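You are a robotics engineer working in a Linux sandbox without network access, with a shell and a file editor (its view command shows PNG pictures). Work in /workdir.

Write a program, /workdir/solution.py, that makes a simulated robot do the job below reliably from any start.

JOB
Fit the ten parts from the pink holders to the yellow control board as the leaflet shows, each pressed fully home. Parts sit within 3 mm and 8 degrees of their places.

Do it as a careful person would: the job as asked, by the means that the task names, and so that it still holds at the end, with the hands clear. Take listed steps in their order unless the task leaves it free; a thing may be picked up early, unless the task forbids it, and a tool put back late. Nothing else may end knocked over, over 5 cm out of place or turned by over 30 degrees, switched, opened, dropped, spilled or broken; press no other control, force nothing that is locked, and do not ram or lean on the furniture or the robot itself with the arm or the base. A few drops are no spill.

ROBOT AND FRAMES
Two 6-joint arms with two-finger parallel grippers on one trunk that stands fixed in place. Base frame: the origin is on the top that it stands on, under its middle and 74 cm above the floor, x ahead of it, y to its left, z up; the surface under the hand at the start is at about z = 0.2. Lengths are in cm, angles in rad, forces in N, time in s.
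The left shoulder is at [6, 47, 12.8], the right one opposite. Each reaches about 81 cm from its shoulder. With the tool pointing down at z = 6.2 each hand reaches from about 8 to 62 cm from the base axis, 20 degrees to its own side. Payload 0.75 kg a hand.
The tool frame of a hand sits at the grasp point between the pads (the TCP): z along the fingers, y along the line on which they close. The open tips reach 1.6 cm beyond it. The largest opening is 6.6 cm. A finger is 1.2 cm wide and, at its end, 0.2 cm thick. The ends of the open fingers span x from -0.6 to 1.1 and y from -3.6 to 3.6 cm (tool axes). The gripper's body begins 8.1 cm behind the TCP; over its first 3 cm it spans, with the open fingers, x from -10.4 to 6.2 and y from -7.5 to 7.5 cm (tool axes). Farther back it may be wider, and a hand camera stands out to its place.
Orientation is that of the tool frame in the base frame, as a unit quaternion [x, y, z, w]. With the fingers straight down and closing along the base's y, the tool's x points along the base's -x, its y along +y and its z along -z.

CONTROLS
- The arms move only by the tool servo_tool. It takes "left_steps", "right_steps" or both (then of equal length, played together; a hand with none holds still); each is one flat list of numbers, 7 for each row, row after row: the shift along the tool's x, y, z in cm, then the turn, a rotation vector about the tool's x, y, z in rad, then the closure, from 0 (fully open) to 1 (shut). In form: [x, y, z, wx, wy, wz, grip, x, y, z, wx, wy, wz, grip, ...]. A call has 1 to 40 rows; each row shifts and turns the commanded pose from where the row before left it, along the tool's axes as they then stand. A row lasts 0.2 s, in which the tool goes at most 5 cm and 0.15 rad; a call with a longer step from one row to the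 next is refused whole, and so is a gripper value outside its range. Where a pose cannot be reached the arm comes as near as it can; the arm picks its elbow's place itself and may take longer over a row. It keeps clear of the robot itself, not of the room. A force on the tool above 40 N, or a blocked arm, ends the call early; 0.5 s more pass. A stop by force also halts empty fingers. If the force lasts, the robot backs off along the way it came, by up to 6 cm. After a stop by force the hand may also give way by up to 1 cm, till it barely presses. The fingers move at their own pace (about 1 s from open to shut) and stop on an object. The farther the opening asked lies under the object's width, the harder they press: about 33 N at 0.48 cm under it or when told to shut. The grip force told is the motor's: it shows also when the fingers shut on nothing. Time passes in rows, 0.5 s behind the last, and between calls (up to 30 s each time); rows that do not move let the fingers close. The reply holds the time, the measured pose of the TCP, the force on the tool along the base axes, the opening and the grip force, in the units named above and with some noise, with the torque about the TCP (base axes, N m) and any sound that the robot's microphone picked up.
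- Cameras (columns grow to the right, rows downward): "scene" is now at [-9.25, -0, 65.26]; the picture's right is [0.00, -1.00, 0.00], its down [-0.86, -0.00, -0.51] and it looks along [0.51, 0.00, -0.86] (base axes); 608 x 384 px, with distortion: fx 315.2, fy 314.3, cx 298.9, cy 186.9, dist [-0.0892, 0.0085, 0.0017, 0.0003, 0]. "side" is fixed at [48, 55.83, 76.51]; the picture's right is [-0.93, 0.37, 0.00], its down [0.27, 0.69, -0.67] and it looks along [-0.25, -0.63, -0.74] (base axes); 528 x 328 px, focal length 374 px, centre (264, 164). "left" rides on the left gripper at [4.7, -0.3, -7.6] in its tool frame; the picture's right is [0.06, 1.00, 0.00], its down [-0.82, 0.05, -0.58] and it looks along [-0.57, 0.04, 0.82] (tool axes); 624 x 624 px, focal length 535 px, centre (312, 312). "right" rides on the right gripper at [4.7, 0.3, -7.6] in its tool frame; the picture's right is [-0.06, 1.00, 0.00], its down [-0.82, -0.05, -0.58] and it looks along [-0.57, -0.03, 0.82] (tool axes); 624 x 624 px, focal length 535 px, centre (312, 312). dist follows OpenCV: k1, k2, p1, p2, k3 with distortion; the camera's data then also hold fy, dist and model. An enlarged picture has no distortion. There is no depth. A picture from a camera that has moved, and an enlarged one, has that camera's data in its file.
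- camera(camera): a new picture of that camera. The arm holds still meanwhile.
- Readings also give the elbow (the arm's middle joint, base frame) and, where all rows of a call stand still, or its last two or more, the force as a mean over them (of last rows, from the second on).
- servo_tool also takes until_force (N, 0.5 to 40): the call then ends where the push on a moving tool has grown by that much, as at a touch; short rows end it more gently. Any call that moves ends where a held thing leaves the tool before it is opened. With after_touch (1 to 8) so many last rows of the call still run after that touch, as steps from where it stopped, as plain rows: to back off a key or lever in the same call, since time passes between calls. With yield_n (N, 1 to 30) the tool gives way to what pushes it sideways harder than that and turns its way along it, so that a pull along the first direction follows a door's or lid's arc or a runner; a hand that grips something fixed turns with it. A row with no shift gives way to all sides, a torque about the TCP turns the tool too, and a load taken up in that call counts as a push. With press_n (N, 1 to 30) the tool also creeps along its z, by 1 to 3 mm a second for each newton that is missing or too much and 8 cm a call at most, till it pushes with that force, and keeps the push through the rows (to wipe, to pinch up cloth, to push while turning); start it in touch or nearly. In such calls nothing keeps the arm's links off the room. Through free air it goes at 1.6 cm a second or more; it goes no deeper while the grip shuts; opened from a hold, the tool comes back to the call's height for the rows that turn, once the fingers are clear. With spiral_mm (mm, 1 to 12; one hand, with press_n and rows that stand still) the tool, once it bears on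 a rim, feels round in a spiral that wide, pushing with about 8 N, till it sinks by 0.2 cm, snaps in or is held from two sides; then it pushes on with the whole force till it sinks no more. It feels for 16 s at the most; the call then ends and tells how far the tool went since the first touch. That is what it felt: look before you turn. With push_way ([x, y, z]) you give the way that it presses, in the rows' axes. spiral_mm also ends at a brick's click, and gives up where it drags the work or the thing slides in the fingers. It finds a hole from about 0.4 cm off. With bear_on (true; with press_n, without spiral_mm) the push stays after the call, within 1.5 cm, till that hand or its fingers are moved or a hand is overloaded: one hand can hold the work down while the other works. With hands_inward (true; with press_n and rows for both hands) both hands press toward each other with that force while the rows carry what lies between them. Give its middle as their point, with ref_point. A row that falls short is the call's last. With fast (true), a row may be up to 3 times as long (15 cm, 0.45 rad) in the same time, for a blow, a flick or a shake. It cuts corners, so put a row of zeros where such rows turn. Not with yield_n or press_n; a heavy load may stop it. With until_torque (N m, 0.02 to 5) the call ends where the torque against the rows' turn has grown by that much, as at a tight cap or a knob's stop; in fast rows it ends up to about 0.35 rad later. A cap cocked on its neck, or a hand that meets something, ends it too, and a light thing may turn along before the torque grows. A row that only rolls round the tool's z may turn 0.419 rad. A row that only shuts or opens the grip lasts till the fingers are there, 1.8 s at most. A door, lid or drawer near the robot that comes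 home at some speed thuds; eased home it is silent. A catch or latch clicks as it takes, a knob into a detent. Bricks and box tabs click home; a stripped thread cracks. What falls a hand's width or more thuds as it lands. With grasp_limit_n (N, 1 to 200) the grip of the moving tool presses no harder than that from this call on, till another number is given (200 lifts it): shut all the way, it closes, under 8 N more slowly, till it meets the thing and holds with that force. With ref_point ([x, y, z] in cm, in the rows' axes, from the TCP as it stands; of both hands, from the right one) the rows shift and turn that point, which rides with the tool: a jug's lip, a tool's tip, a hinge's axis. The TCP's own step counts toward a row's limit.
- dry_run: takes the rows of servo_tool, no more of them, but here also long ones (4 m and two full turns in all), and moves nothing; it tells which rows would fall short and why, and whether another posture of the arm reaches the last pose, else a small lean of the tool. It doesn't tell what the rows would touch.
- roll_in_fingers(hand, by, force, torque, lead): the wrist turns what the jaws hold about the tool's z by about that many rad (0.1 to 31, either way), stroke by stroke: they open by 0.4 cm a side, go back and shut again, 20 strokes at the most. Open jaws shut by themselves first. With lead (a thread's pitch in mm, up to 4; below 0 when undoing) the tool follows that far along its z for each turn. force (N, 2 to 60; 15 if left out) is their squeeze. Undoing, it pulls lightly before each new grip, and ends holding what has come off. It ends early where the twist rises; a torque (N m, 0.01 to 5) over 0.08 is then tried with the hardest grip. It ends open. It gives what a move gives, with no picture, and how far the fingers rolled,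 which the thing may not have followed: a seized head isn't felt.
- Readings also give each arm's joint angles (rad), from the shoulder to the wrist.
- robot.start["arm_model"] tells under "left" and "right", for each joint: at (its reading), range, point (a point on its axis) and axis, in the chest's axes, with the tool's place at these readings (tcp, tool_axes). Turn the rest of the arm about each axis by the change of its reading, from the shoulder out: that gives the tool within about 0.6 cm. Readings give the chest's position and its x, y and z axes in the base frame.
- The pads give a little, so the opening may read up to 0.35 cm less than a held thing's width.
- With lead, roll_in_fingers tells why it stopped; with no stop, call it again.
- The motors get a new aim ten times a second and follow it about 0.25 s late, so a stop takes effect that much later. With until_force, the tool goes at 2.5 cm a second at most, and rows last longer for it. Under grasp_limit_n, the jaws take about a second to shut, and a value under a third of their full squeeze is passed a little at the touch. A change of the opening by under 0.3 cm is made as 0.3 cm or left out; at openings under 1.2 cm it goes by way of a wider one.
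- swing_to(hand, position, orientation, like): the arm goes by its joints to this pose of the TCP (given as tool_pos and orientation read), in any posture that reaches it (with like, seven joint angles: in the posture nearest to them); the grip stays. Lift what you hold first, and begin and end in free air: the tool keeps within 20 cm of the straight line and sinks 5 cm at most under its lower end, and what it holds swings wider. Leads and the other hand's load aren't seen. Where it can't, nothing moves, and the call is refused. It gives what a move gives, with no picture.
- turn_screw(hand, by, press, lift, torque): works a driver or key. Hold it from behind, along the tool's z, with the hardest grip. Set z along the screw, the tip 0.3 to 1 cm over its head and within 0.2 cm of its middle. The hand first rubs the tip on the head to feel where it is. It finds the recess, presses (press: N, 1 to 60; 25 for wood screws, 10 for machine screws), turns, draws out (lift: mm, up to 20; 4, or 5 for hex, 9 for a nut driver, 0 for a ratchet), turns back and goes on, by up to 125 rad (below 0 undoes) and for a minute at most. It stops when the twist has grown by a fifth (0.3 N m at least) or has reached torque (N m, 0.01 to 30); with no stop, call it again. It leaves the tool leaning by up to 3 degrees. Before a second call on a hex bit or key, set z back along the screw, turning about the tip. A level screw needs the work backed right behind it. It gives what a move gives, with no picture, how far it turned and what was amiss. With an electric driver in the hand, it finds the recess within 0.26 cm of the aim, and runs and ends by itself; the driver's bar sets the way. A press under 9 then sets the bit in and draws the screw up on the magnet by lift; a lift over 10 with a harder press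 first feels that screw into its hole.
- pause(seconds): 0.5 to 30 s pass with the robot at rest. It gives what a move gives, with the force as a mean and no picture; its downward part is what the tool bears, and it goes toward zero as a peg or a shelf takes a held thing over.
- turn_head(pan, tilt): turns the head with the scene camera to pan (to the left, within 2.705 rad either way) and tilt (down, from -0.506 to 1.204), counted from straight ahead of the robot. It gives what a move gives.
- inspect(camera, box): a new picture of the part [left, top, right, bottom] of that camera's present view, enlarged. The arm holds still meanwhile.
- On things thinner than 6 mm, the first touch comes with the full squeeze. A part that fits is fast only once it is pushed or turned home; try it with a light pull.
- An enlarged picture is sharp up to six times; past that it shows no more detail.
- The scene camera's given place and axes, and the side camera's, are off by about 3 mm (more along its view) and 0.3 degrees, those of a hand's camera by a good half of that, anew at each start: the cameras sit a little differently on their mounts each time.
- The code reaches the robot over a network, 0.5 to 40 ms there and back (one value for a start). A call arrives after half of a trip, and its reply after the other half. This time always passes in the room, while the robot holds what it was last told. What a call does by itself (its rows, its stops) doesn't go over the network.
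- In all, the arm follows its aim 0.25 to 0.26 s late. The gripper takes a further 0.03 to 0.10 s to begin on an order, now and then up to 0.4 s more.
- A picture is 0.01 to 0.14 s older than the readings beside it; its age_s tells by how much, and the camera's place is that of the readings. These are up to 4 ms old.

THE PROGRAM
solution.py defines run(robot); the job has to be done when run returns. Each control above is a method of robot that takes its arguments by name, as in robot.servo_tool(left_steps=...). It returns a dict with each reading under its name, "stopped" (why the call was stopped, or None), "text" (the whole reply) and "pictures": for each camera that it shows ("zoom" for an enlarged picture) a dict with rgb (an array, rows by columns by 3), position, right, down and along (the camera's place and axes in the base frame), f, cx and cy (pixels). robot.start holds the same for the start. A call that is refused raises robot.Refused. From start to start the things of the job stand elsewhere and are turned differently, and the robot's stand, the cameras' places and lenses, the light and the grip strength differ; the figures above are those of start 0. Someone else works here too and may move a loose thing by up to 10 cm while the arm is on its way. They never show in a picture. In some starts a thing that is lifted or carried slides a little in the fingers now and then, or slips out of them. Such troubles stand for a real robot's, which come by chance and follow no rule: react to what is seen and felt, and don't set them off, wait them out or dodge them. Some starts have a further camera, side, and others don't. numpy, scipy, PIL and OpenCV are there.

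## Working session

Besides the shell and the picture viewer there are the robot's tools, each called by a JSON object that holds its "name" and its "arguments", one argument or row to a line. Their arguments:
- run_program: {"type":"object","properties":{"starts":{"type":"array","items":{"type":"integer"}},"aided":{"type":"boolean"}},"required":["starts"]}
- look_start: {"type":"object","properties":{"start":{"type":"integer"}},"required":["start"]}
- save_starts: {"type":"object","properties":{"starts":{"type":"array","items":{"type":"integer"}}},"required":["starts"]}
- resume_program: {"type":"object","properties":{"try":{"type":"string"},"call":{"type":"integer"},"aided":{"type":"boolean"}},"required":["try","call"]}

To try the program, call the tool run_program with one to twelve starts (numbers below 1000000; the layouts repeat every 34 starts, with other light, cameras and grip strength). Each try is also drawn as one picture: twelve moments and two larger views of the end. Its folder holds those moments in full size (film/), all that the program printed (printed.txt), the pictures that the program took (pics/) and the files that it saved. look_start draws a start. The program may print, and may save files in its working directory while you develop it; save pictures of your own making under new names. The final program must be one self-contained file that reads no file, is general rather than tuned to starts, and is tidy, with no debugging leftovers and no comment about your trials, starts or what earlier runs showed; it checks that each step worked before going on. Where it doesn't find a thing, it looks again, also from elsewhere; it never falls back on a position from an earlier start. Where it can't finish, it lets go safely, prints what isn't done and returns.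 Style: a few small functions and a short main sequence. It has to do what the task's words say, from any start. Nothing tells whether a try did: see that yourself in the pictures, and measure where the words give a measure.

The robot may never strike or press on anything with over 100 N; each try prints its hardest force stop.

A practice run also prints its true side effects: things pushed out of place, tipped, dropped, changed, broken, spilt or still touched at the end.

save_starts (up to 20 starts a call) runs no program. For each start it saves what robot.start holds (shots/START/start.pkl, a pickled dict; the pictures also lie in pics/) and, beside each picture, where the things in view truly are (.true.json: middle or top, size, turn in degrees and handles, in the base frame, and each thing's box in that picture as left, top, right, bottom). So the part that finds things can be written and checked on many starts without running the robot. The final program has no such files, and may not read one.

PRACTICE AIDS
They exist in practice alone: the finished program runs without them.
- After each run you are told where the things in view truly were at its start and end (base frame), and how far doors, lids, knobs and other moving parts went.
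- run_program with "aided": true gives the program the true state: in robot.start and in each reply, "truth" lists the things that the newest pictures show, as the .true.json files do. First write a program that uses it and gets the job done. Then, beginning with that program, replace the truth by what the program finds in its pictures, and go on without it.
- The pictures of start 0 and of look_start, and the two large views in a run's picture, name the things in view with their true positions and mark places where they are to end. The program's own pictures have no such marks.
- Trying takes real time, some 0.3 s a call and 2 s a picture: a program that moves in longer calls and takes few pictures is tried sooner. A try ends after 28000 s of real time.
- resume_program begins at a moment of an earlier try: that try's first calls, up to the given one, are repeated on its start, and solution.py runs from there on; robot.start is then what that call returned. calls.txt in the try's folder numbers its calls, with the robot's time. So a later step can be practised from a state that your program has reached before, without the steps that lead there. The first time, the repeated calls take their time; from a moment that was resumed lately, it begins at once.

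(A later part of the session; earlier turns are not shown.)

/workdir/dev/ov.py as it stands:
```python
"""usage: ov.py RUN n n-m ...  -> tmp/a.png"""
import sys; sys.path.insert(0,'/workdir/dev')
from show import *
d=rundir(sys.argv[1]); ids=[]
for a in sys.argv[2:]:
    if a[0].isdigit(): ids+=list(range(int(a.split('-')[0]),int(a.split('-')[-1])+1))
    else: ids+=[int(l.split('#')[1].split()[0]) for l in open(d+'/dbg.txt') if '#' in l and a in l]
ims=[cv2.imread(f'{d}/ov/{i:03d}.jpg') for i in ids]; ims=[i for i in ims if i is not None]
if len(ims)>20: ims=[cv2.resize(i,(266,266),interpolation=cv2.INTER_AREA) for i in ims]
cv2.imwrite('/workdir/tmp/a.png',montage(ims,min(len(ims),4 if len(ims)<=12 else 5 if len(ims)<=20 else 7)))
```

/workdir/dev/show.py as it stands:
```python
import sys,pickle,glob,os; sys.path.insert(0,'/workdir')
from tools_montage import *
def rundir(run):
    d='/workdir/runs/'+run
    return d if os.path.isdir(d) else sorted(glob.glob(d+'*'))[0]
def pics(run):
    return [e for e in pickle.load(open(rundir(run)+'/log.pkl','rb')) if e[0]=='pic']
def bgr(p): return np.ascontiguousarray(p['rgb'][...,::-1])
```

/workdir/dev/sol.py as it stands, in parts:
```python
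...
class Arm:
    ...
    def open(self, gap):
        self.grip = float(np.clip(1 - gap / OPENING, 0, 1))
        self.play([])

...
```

```bash
cd /workdir; cat > dev/log.sh <<'E'
#!/bin/bash
# usage: log.sh RUN [from-line] : prints debug log without calibration noise
d=$(ls -d /workdir/runs/$1* | head -1); grep -v -e adjust -e calibrate -e leaflet -e holder -e sighting $d/dbg.txt | sed 's/  */ /g; s/\[ /[/g; s/np.float64//g' | cut -c1-230 | tail -n +${2:-1}
E
chmod +x dev/log.sh; dev/log.sh 014; python3 dev/ov.py 014 examine track
```

```text
[8 5s 7r] #0 board 0.55 [1.07 1.06 1.05] [27.55 -1.84 2.45]
[50 69s 62r] plans [((2.881837790266709), 'left'), ((2.1682579553535355), 'right')]
[53 78s 67r] #23 examine green fuse [13.24 3.6 0.3 -0.08 -0.7 ] true [39.9, 1.3, 0.6] err [0.39 0.06 -0.07] yaw 2 tilt 95/88
[55 86s 71r] #24 track green fuse 0.30 26.78 [12.97] [0.] true [39.9, 1.3, 0.6] err [0.38 0.07 -0.09] yaw 2 tilt 96/88
[55 86s 72r] #25 track green fuse 0.31 19.07 [11.16] [0.] true [39.9, 1.3, 0.6] err [0.29 0.07 -0.08] yaw 0 tilt 95/88
[55 86s 72r] pick right 3.52 3.40 4.80 [-0.97 0.25 0. ] [1.5 -0.12 0.5 ]
[59 93s 77r] #26 track green fuse 0.31 21.87 [13.15] [0.] true [39.9, 1.3, 0.6] err [0.29 0. -0.12] yaw -2 tilt 94/88
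[61 95s 78r] #27 track green fuse 0.35 21.75 [12.96] [0.] true [39.9, 1.3, 0.6] err [0.28 0.02 -0.16] yaw -1 tilt 92/88
[62 96s 79r] grasp [0.01 0.08 0.05 -0. -0. -0. ]
[63 98s 80r] gap 3.28 3.40 32.90
[66 100s 83r] #28 track green fuse 0.30 20.74 [9.08] [0.] true [39.1, 1.0, 6.2] err [0.49 0.02 -0.32] yaw -1 tilt 92/88
[66 100s 83r] held [0.16 -0.54 1.61] [61.83 78.79 -77.68] 3.28
[66 100s 83r] meeting 0.97 ((2.9), (4.3), array([-0., -1., -0.]), array([0., 0., -1.]), array([-0.25, 0. , 1.8 ])) [0.25 0.32 0.91 15. 0. 9. ]
[69 110s 93r] #29 track green fuse 0.38 21.09 [11.56] [0.] true [15.1, -0.4, 10.3] err [0.39 0.39 -0.15] yaw -2 tilt 22/20
[69 110s 93r] held [0.14 -0.51 1.65] [61.28 76.6 -78.83] 3.28
[73 116s 99r] #30 track green fuse 0.45 8.09 [5.61] [0.] true [15.1, -0.5, 10.2] err [0.41 0.19 -0.08] yaw 0 tilt 22/20
[75 117s 101r] #31 track green fuse 0.33 8.42 [3.53] [0.] true [15.1, -0.5, 10.1] err [0.36 0.17 -0.06] yaw 0 tilt 22/20
[81 124s 106r] grasp [-0.03 -0.02 0.22 -0. -0. -0. ]
[82 125s 107r] gap 2.78 2.90 33.20
[85 128s 110r] #32 track green fuse 0.18 14.86 [2.45] [0.] true [15.1, -0.5, 10.0] err [0.39 0.19 -0.2 ] yaw 1 tilt 19/20
[85 128s 110r] held [0.09 0.01 2.06] [2.52 -1.91 -0.36] 2.78
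[89 140s 121r] #33 track green fuse 0.36 14.15 [8.06] [0.] true [26.3, 5.7, 8.7] err [0.37 0.17 -0.17] yaw -0 tilt 1/2
[89 140s 121r] held [0.08 0.04 2.05] [1.4 -3.34 0.32] 2.78
[89 140s 121r] #34 seat green fuse 0.56 [0.03 -0.02 -0.01 0. 0. -0. ] off [0.38 0.05 2.88] [-0.44 1.15 -0.41] [-2.8, 6.1, -0.2]
[92 143s 124r] #35 track green fuse 0.36 14.20 [8.08] [0.] true [26.7, 5.8, 7.2] err [0.38 0.11 -0.21] yaw 0 tilt 0/3
[92 143s 124r] held [0.08 0.05 2.03] [0.94 -3.56 0.23] 2.78
[92 143s 124r] #36 seat green fuse 0.60 [0.02 0. -0.01 -0. 0. -0. ] off [-0.02 0.04 1.34] [-0.28 0.11 -0.17] [-0.8, -1.1, 3.2]
[95 145s 127r] #37 track green fuse 0.36 14.17 [8.07] [0.] true [26.7, 5.7, 6.3] err [0.38 0.16 -0.22] yaw -1 tilt 0/3
[95 145s 127r] held [0.08 0.05 2.02] [1.1 -3.69 0.36] 2.78
[95 145s 127r] #38 seat green fuse 0.55 [0.03 -0.01 -0. -0. 0. -0. ] off [0. 0.11 0.42] [0.24 0.04 0.02] [0.7, -1.4, 2.0]
[97 146s 128r] #39 track green fuse 0.37 14.15 [8.13] [0.] true [26.7, 5.8, 6.2] err [0.33 0.16 -0.2 ] yaw 0 tilt 1/3
[97 146s 128r] held [0.09 0.04 2.02] [1.72 -3.43 0.57] 2.78
[97 146s 128r] #40 seat green fuse 0.54 [-0.01 0.03 -0.05 0. 0. -0. ] off [0.04 0.05 0.39] [0.59 -0.32 -0.18] [-3.1, 4.4, 0.0]
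[99 148s 130r] #41 track green fuse 0.40 14.11 [8.8] [0.] true [26.8, 5.8, 5.6] err [0.39 0.14 -0.2 ] yaw -1 tilt 0/3
[99 148s 130r] held [0.08 0.04 2.02] [1.58 -3.67 0.41] 2.78
[99 148s 130r] #42 seat green fuse 0.52 [0.03 0.01 -0.01 -0. -0. -0. ] off [-0.11 0.04 -0.24] [-0.06 0.18 0.24] [-1.4, 3.0, 4.4]
[101 150s 132r] #43 track green fuse 0.49 14.18 [10.81] [0.] true [26.8, 5.8, 5.2] err [0.35 0.1 -0.15] yaw 0 tilt 0/2
[101 150s 132r] held [0.08 0.05 2.01] [1.22 -3.67 0.28] 2.78
[101 150s 132r] #44 seat green fuse 0.53 [0. -0.01 -0.01 -0. -0. -0. ] off [-0.1 0.05 -0.58] [-0.18 0.26 -0.14] [1.2, 1.2, 10.0]
[103 152s 135r] #45 track green fuse 0.48 14.14 [10.59] [0.] true [26.8, 5.8, 5.1] err [0.35 0.12 -0.13] yaw 0 tilt 1/2
[103 152s 135r] held [0.07 0.05 2. ] [1. -4.14 0.17] 2.78
[103 152s 135r] #46 seat green fuse 0.52 [-0.01 -0. -0.01 -0. -0. -0. ] off [-0.12 0.05 -0.67] [0.22 0.72 -0.17] [0.0, 0.8, 16.2]
[105 154s 137r] #47 track green fuse 0.47 14.13 [10.35] [0.] true [26.8, 5.8, 5.1] err [0.39 0.13 -0.14] yaw -0 tilt 1/2
[105 154s 137r] held [0.07 0.05 1.99] [0.92 -4.23 0.19] 2.78
[105 154s 137r] #48 seat green fuse 0.52 [0.02 0. -0.01 -0. 0. -0. ] off [-0.12 0.05 -0.68] [0.54 0.47 -0.26] [-3.6, 9.0, 19.6]
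[109 158s 141r] #49 track green fuse 0.50 13.51 [10.92] [0.] true [26.8, 5.8, 5.1] err [0.3 0.13 -0.06] yaw 0 tilt 1/0
[109 158s 141r] seated [0.03 -0.03 0.54 0. -0.03 -0. ]
[117 163s 150r] plans [((6.386565358489836), 'left'), ((1.9824106186818218), 'right')]
[120 171s 155r] #54 examine red fuse [17.53 6.73 2.01 2.01 0.73] true [38.0, -11.1, 0.6] err [0.37 -0.02 -0.15] yaw 1 tilt 90/88
[122 175s 158r] #55 track red fuse 0.38 28.29 [17.8] [0.] true [38.0, -11.1, 0.6] err [0.37 0. -0.18] yaw 1 tilt 90/88
[122 175s 158r] #56 track red fuse 0.26 23.34 [10.21] [0.] true [38.0, -11.1, 0.6] err [0.35 0.06 -0.23] yaw 0 tilt 89/88
[122 175s 159r] pick right 2.33 2.90 4.30 [-0.98 0. -0.21] [1.51 0. 1.17]
[128 190s 167r] #57 track red fuse 0.25 20.58 [9.81] [0.] true [38.0, -11.1, 0.6] err [0.28 0.1 -0.22] yaw -0 tilt 88/88
[130 191s 168r] #58 track red fuse 0.25 20.00 [8.49] [0.] true [38.0, -11.1, 0.6] err [0.29 0.07 -0.22] yaw 0 tilt 88/88
[132 194s 170r] grasp [0.01 -0.05 -0.04 0. 0. -0. ]
[133 194s 171r] gap 2.78 2.90 33.50
[136 197s 174r] #59 track red fuse 0.30 19.53 [8.59] [0.] true [38.1, -11.3, 6.6] err [0.24 0.08 -0.21] yaw 0 tilt 89/90
[136 197s 174r] held [-0.86 -0.02 1.65] [111.93 -0.31 -140.71] 2.78
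[136 197s 174r] meeting 1.63 ((0.9), (2.3), array([-1., -0., -0.]), array([0., 0., -1.]), array([0. , 0.25, 2.8 ])) [0.44 0.64 0.63 15. 0. 9. ]
[139 208s 184r] #60 track red fuse 0.35 19.31 [10.21] [0.] true [15.5, -0.3, 9.9] err [0.28 0.37 -0.12] yaw 0 tilt 49/52
[139 208s 184r] held [-0.84 -0.02 1.64] [-110.35 0.2 142.05] 2.78
[144 214s 191r] #61 track red fuse 0.64 9.75 [9.57] [0.] true [15.5, -0.3, 9.8] err [0.37 0.36 -0.3 ] yaw 0 tilt 50/52
[146 215s 193r] #62 track red fuse 0.66 9.71 [9.96] [0.] true [15.4, -0.3, 9.8] err [0.47 0.28 -0.35] yaw -0 tilt 50/52
[147 217s 194r] grasp [0.05 0.04 -0.02 -0. 0. -0. ]
[148 218s 195r] gap 0.78 0.90 32.60
[151 221s 198r] #63 track red fuse 0.46 9.06 [5.88] [0.] true [15.4, -0.4, 9.8] err [0.41 0.3 -0.36] yaw -0 tilt 51/52
[151 221s 198r] held [0.33 0.06 2.9 ] [0.43 0.21 -89.95] 0.78
[154 231s 208r] #64 track red fuse 0.42 9.02 [5.15] [0.] true [26.8, 0.2, 8.7] err [0.34 0.21 -0.27] yaw 1 tilt 1/1
[154 231s 208r] held [0.35 0.07 2.91] [0.23 0.91 -91.06] 0.78
[154 231s 208r] #65 seat red fuse 0.55 [-0.01 0.02 -0. 0. 0. -0. ] off [-0.06 -0.04 2.77] [-0.4 -0.41 1.55] [-3.3, 8.6, -0.7]
[159 236s 213r] #66 track red fuse 0.41 8.87 [5.14] [0.] true [26.6, 0.3, 7.1] err [0.33 0.14 -0.27] yaw 2 tilt 1/1
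[159 236s 213r] held [0.37 0.08 2.9 ] [-0.28 0.93 -91.54] 0.78
[159 236s 213r] #67 seat red fuse 0.55 [-0.01 0.01 0.01 0. 0. -0. ] off [0.13 -0.08 1.16] [-0.52 0.18 0.46] [3.0, -5.4, 0.7]
[161 237s 214r] #68 track red fuse 0.42 8.88 [5.25] [0.] true [26.6, 0.3, 6.3] err [0.34 0.17 -0.26] yaw 2 tilt 0/2
[161 237s 214r] held [0.38 0.09 2.89] [-0.37 1.08 -91.44] 0.78
[161 237s 215r] #69 seat red fuse 0.56 [-0.03 0.02 -0.04 0. 0. -0. ] off [0.12 -0.09 0.42] [-0.17 -0.23 -0.11] [0.5, -2.2, 1.3]
[163 238s 216r] #70 track red fuse 0.43 8.89 [5.36] [0.] true [26.6, 0.3, 6.2] err [0.33 0.2 -0.22] yaw 2 tilt 0/2
[163 238s 216r] held [0.39 0.1 2.88] [-0.9 0.82 -91.6 ] 0.78
[163 238s 216r] #71 seat red fuse 0.56 [-0.03 0.03 0.01 0. 0. -0. ] off [0.11 -0.12 0.32] [-0.22 0.03 -0.01] [1.2, -4.6, -0.2]
[165 240s 218r] #72 track red fuse 0.44 8.89 [5.45] [0.] true [26.5, 0.2, 5.9] err [0.42 0.16 -0.29] yaw 1 tilt 1/2
[165 240s 218r] held [0.39 0.14 2.88] [-1.82 -0.03 -91.49] 0.78
[165 240s 218r] #73 seat red fuse 0.55 [-0.03 0.01 -0.02 0. -0. -0. ] off [0.11 0.02 -0.03] [0.18 0.76 -0. ] [1.0, -1.8, 7.0]
[167 241s 220r] #74 track red fuse 0.39 8.79 [4.53] [0.] true [26.6, 0.1, 5.8] err [0.34 0.09 -0.27] yaw 1 tilt 0/2
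[167 241s 220r] held [0.38 0.13 2.89] [-2.04 0.81 -91.61] 0.78
[167 241s 220r] #75 seat red fuse 0.54 [-0.04 0.01 -0.03 0. -0. -0. ] off [0.1 0.19 -0.11] [0.34 -0.21 0.07] [1.2, -2.8, 13.8]
[169 244s 223r] #76 track red fuse 0.28 8.88 [3.22] [0.] true [26.6, 0.1, 5.8] err [0.39 0.05 -0.3 ] yaw 2 tilt 2/2
[169 244s 223r] held [0.41 0.13 2.91] [-1.78 0.03 -91.85] 0.78
[169 244s 223r] #77 seat red fuse 0.54 [-0.03 0.01 -0.02 0. 0. -0. ] off [0.04 0.28 -0.14] [2.06 0.55 0.28] [0.3, -0.5, 17.0]
[171 246s 226r] #78 track red fuse 0.24 9.08 [2.68] [0.] true [26.6, 0.0, 5.8] err [0.46 0.18 -0.29] yaw 2 tilt 3/3
[171 246s 226r] held [0.46 0.19 2.89] [-2.65 -1.62 -91.65] 0.78
[171 246s 226r] #79 seat red fuse 0.54 [-0.04 0.02 -0.03 0. 0. -0. ] off [-0.09 0.28 -0.12] [2.73 2.12 -0.37] [-4.5, 8.2, 20.3]
[175 250s 229r] #80 track red fuse 0.20 9.25 [2.07] [0.] true [27.1, 0.1, 7.8] err [0.3 0.06 -2.32] yaw 1 tilt 3/1
[175 250s 229r] seated [0.31 -0.25 0.99 -0.04 0.01 -0.02]
```

```bash
cd /workdir; python3 dev/ov.py 014 23 26 28 30 31 32 37 40 47 49 59 62 63 70 71 72 76 78 79 80; tail -8 runs/014_start0/calls.txt; python3 -c "
import pickle
for i in(78,80): print(pickle.load(open(f'runs/014_start0/ov/0{i}.pkl','rb'))['gap'])"
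```

```text
171 243.8 s camera
172 246.5 s servo_tool
173 246.5 s camera
174 247.6 s servo_tool
175 248.5 s servo_tool
176 250.0 s servo_tool
177 250.0 s camera
178 251.5 s servo_tool
0.78
1.77
```

View /workdir/tmp/a.png

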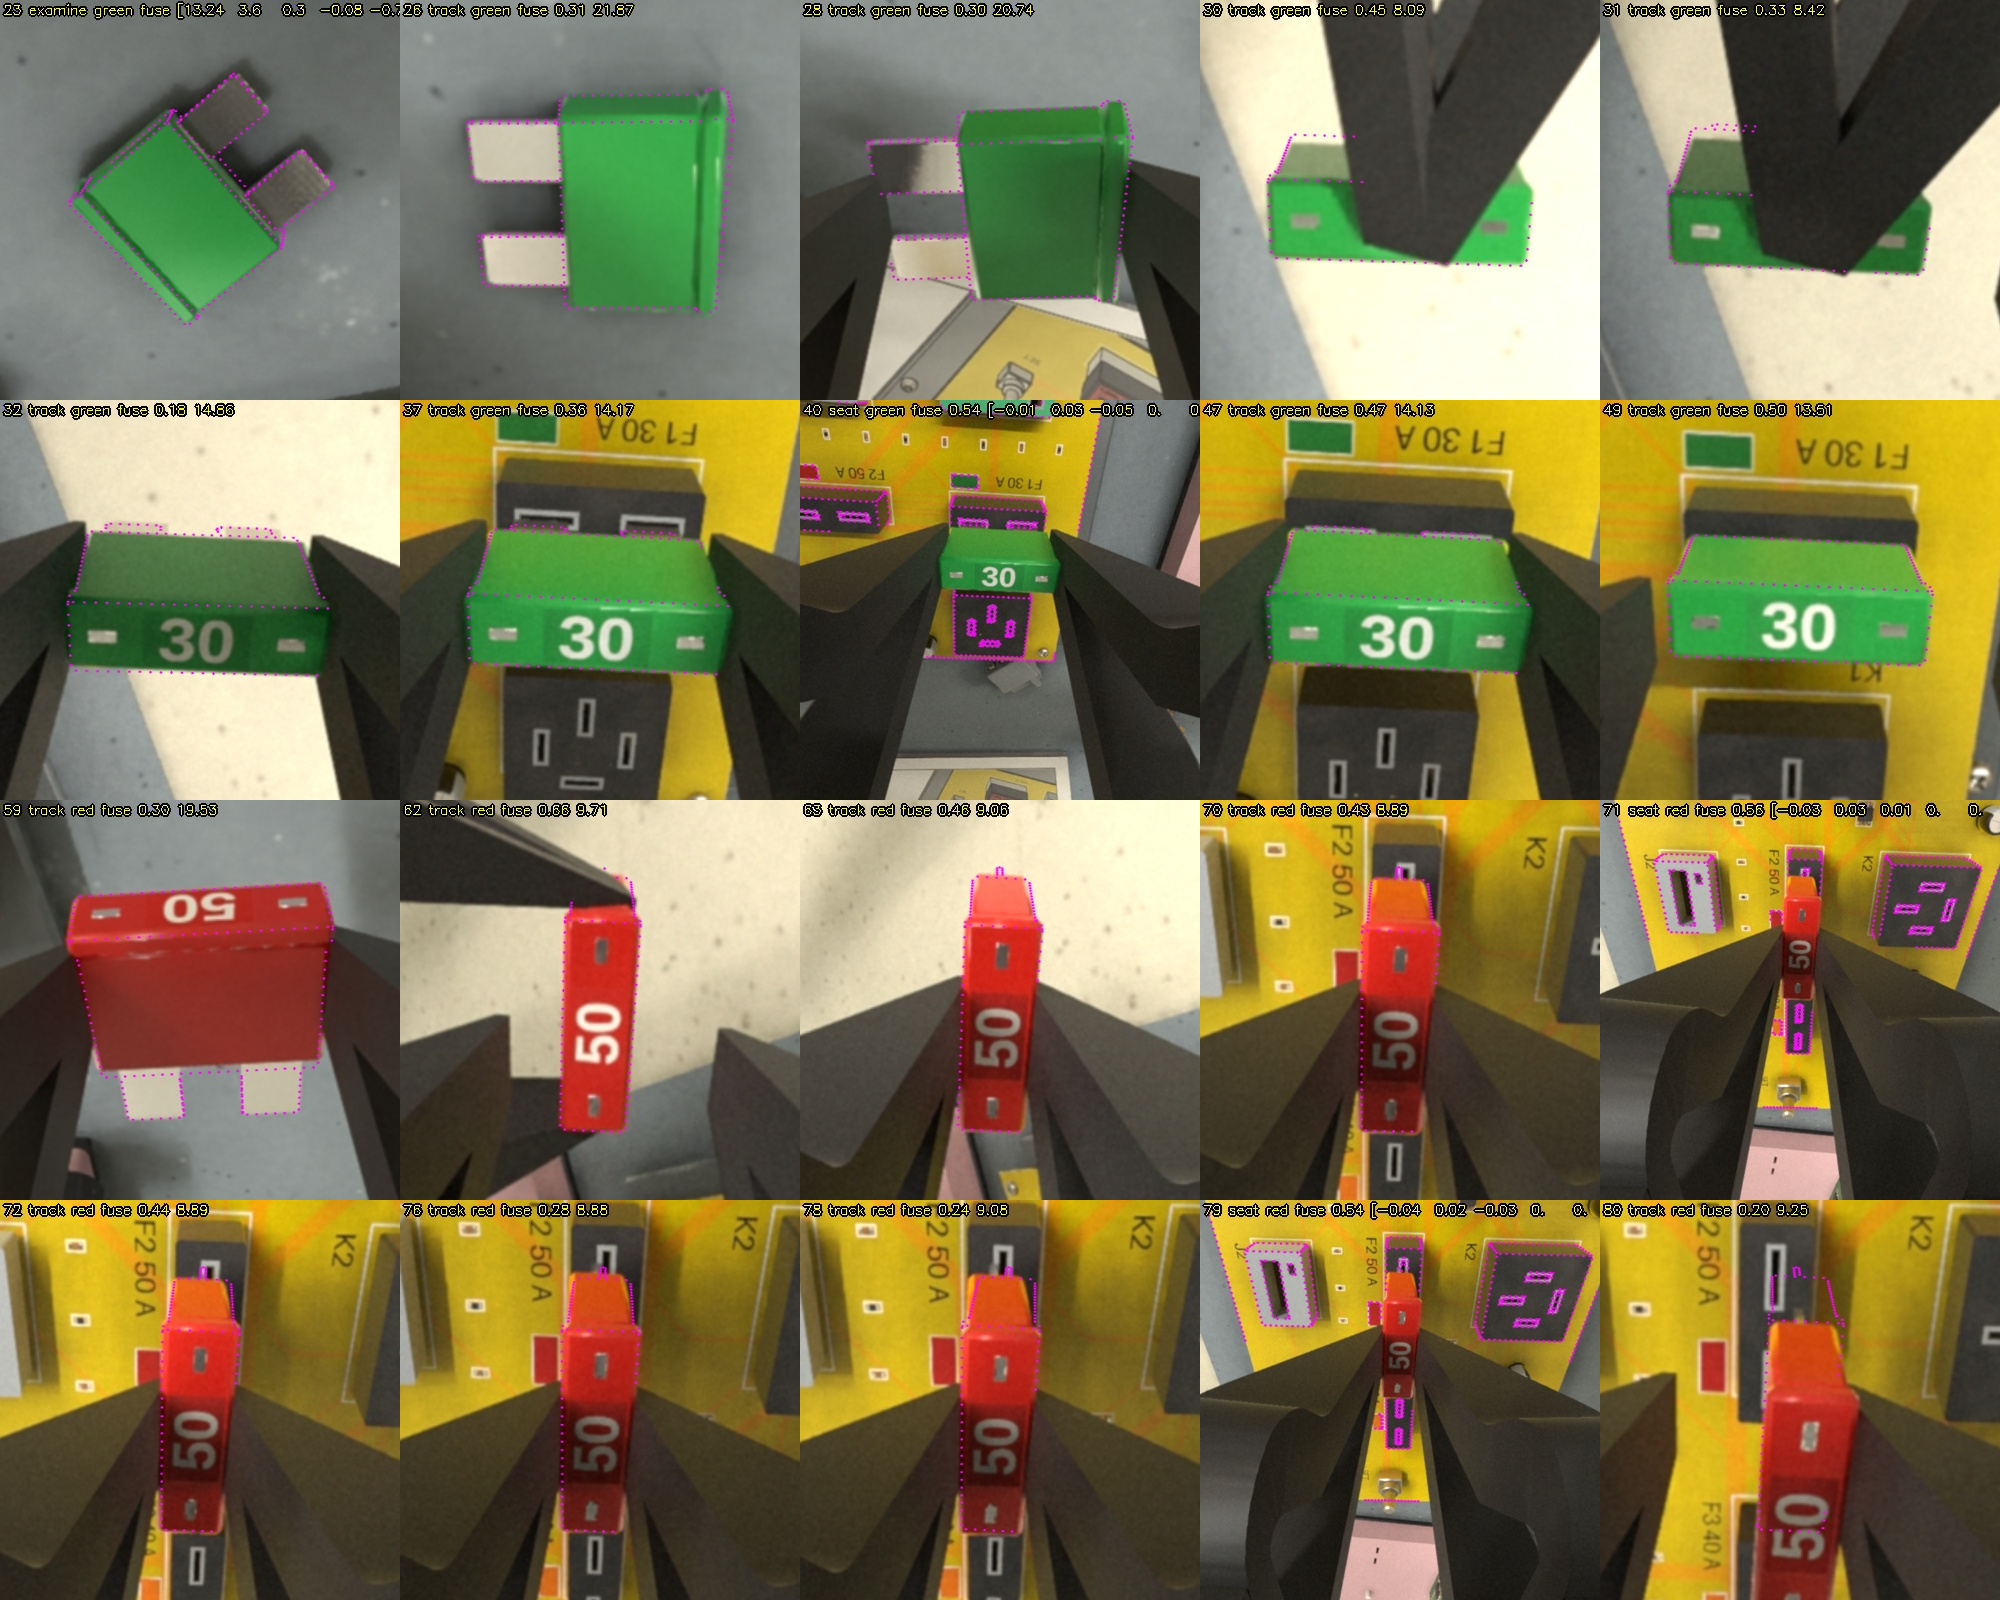

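```bash
cd /workdir; ls; wc -l src/*.py dev/*.py; cat build.py
```

```text
build.py
dev
pics
runs
shots
solution.py
src
start0
tmp
tools_montage.py
   117 src/10_geometry.py
    97 src/20_solids.py
   119 src/30_models.py
   230 src/40_vision.py
   196 src/50_arm.py
   152 src/60_cell.py
   121 src/70_plans.py
   180 src/80_skills.py
    73 dev/ba_board.py
    16 dev/crops.py
    46 dev/dbg.py
     8 dev/e_one.py
     7 dev/e_survey.py
    47 dev/exp1.py
    17 dev/exp2.py
    24 dev/kin.py
    63 dev/lib0.py
    10 dev/ov.py
    84 dev/parts0.py
     9 dev/plot.py
     8 dev/show.py
  1212 dev/sol.py
    17 dev/t_search.py
   133 dev/vis0.py
  2986 total
import glob,sys,re
src=''.join(open(f).read() for f in sorted(glob.glob('/workdir/src/*.py')))
if 'final' in sys.argv:
    src=''.join(l for l in src.splitlines(True) if '#DBG' not in l)
    open('/workdir/solution.py','w').write(src.rstrip()+'\n')
else:
    open('/workdir/dev/sol.py','w').write(src)
    open('/workdir/solution.py','w').write(src+''.join(open(f'/workdir/dev/{a}.py').read() for a in sys.argv[1:]))
```

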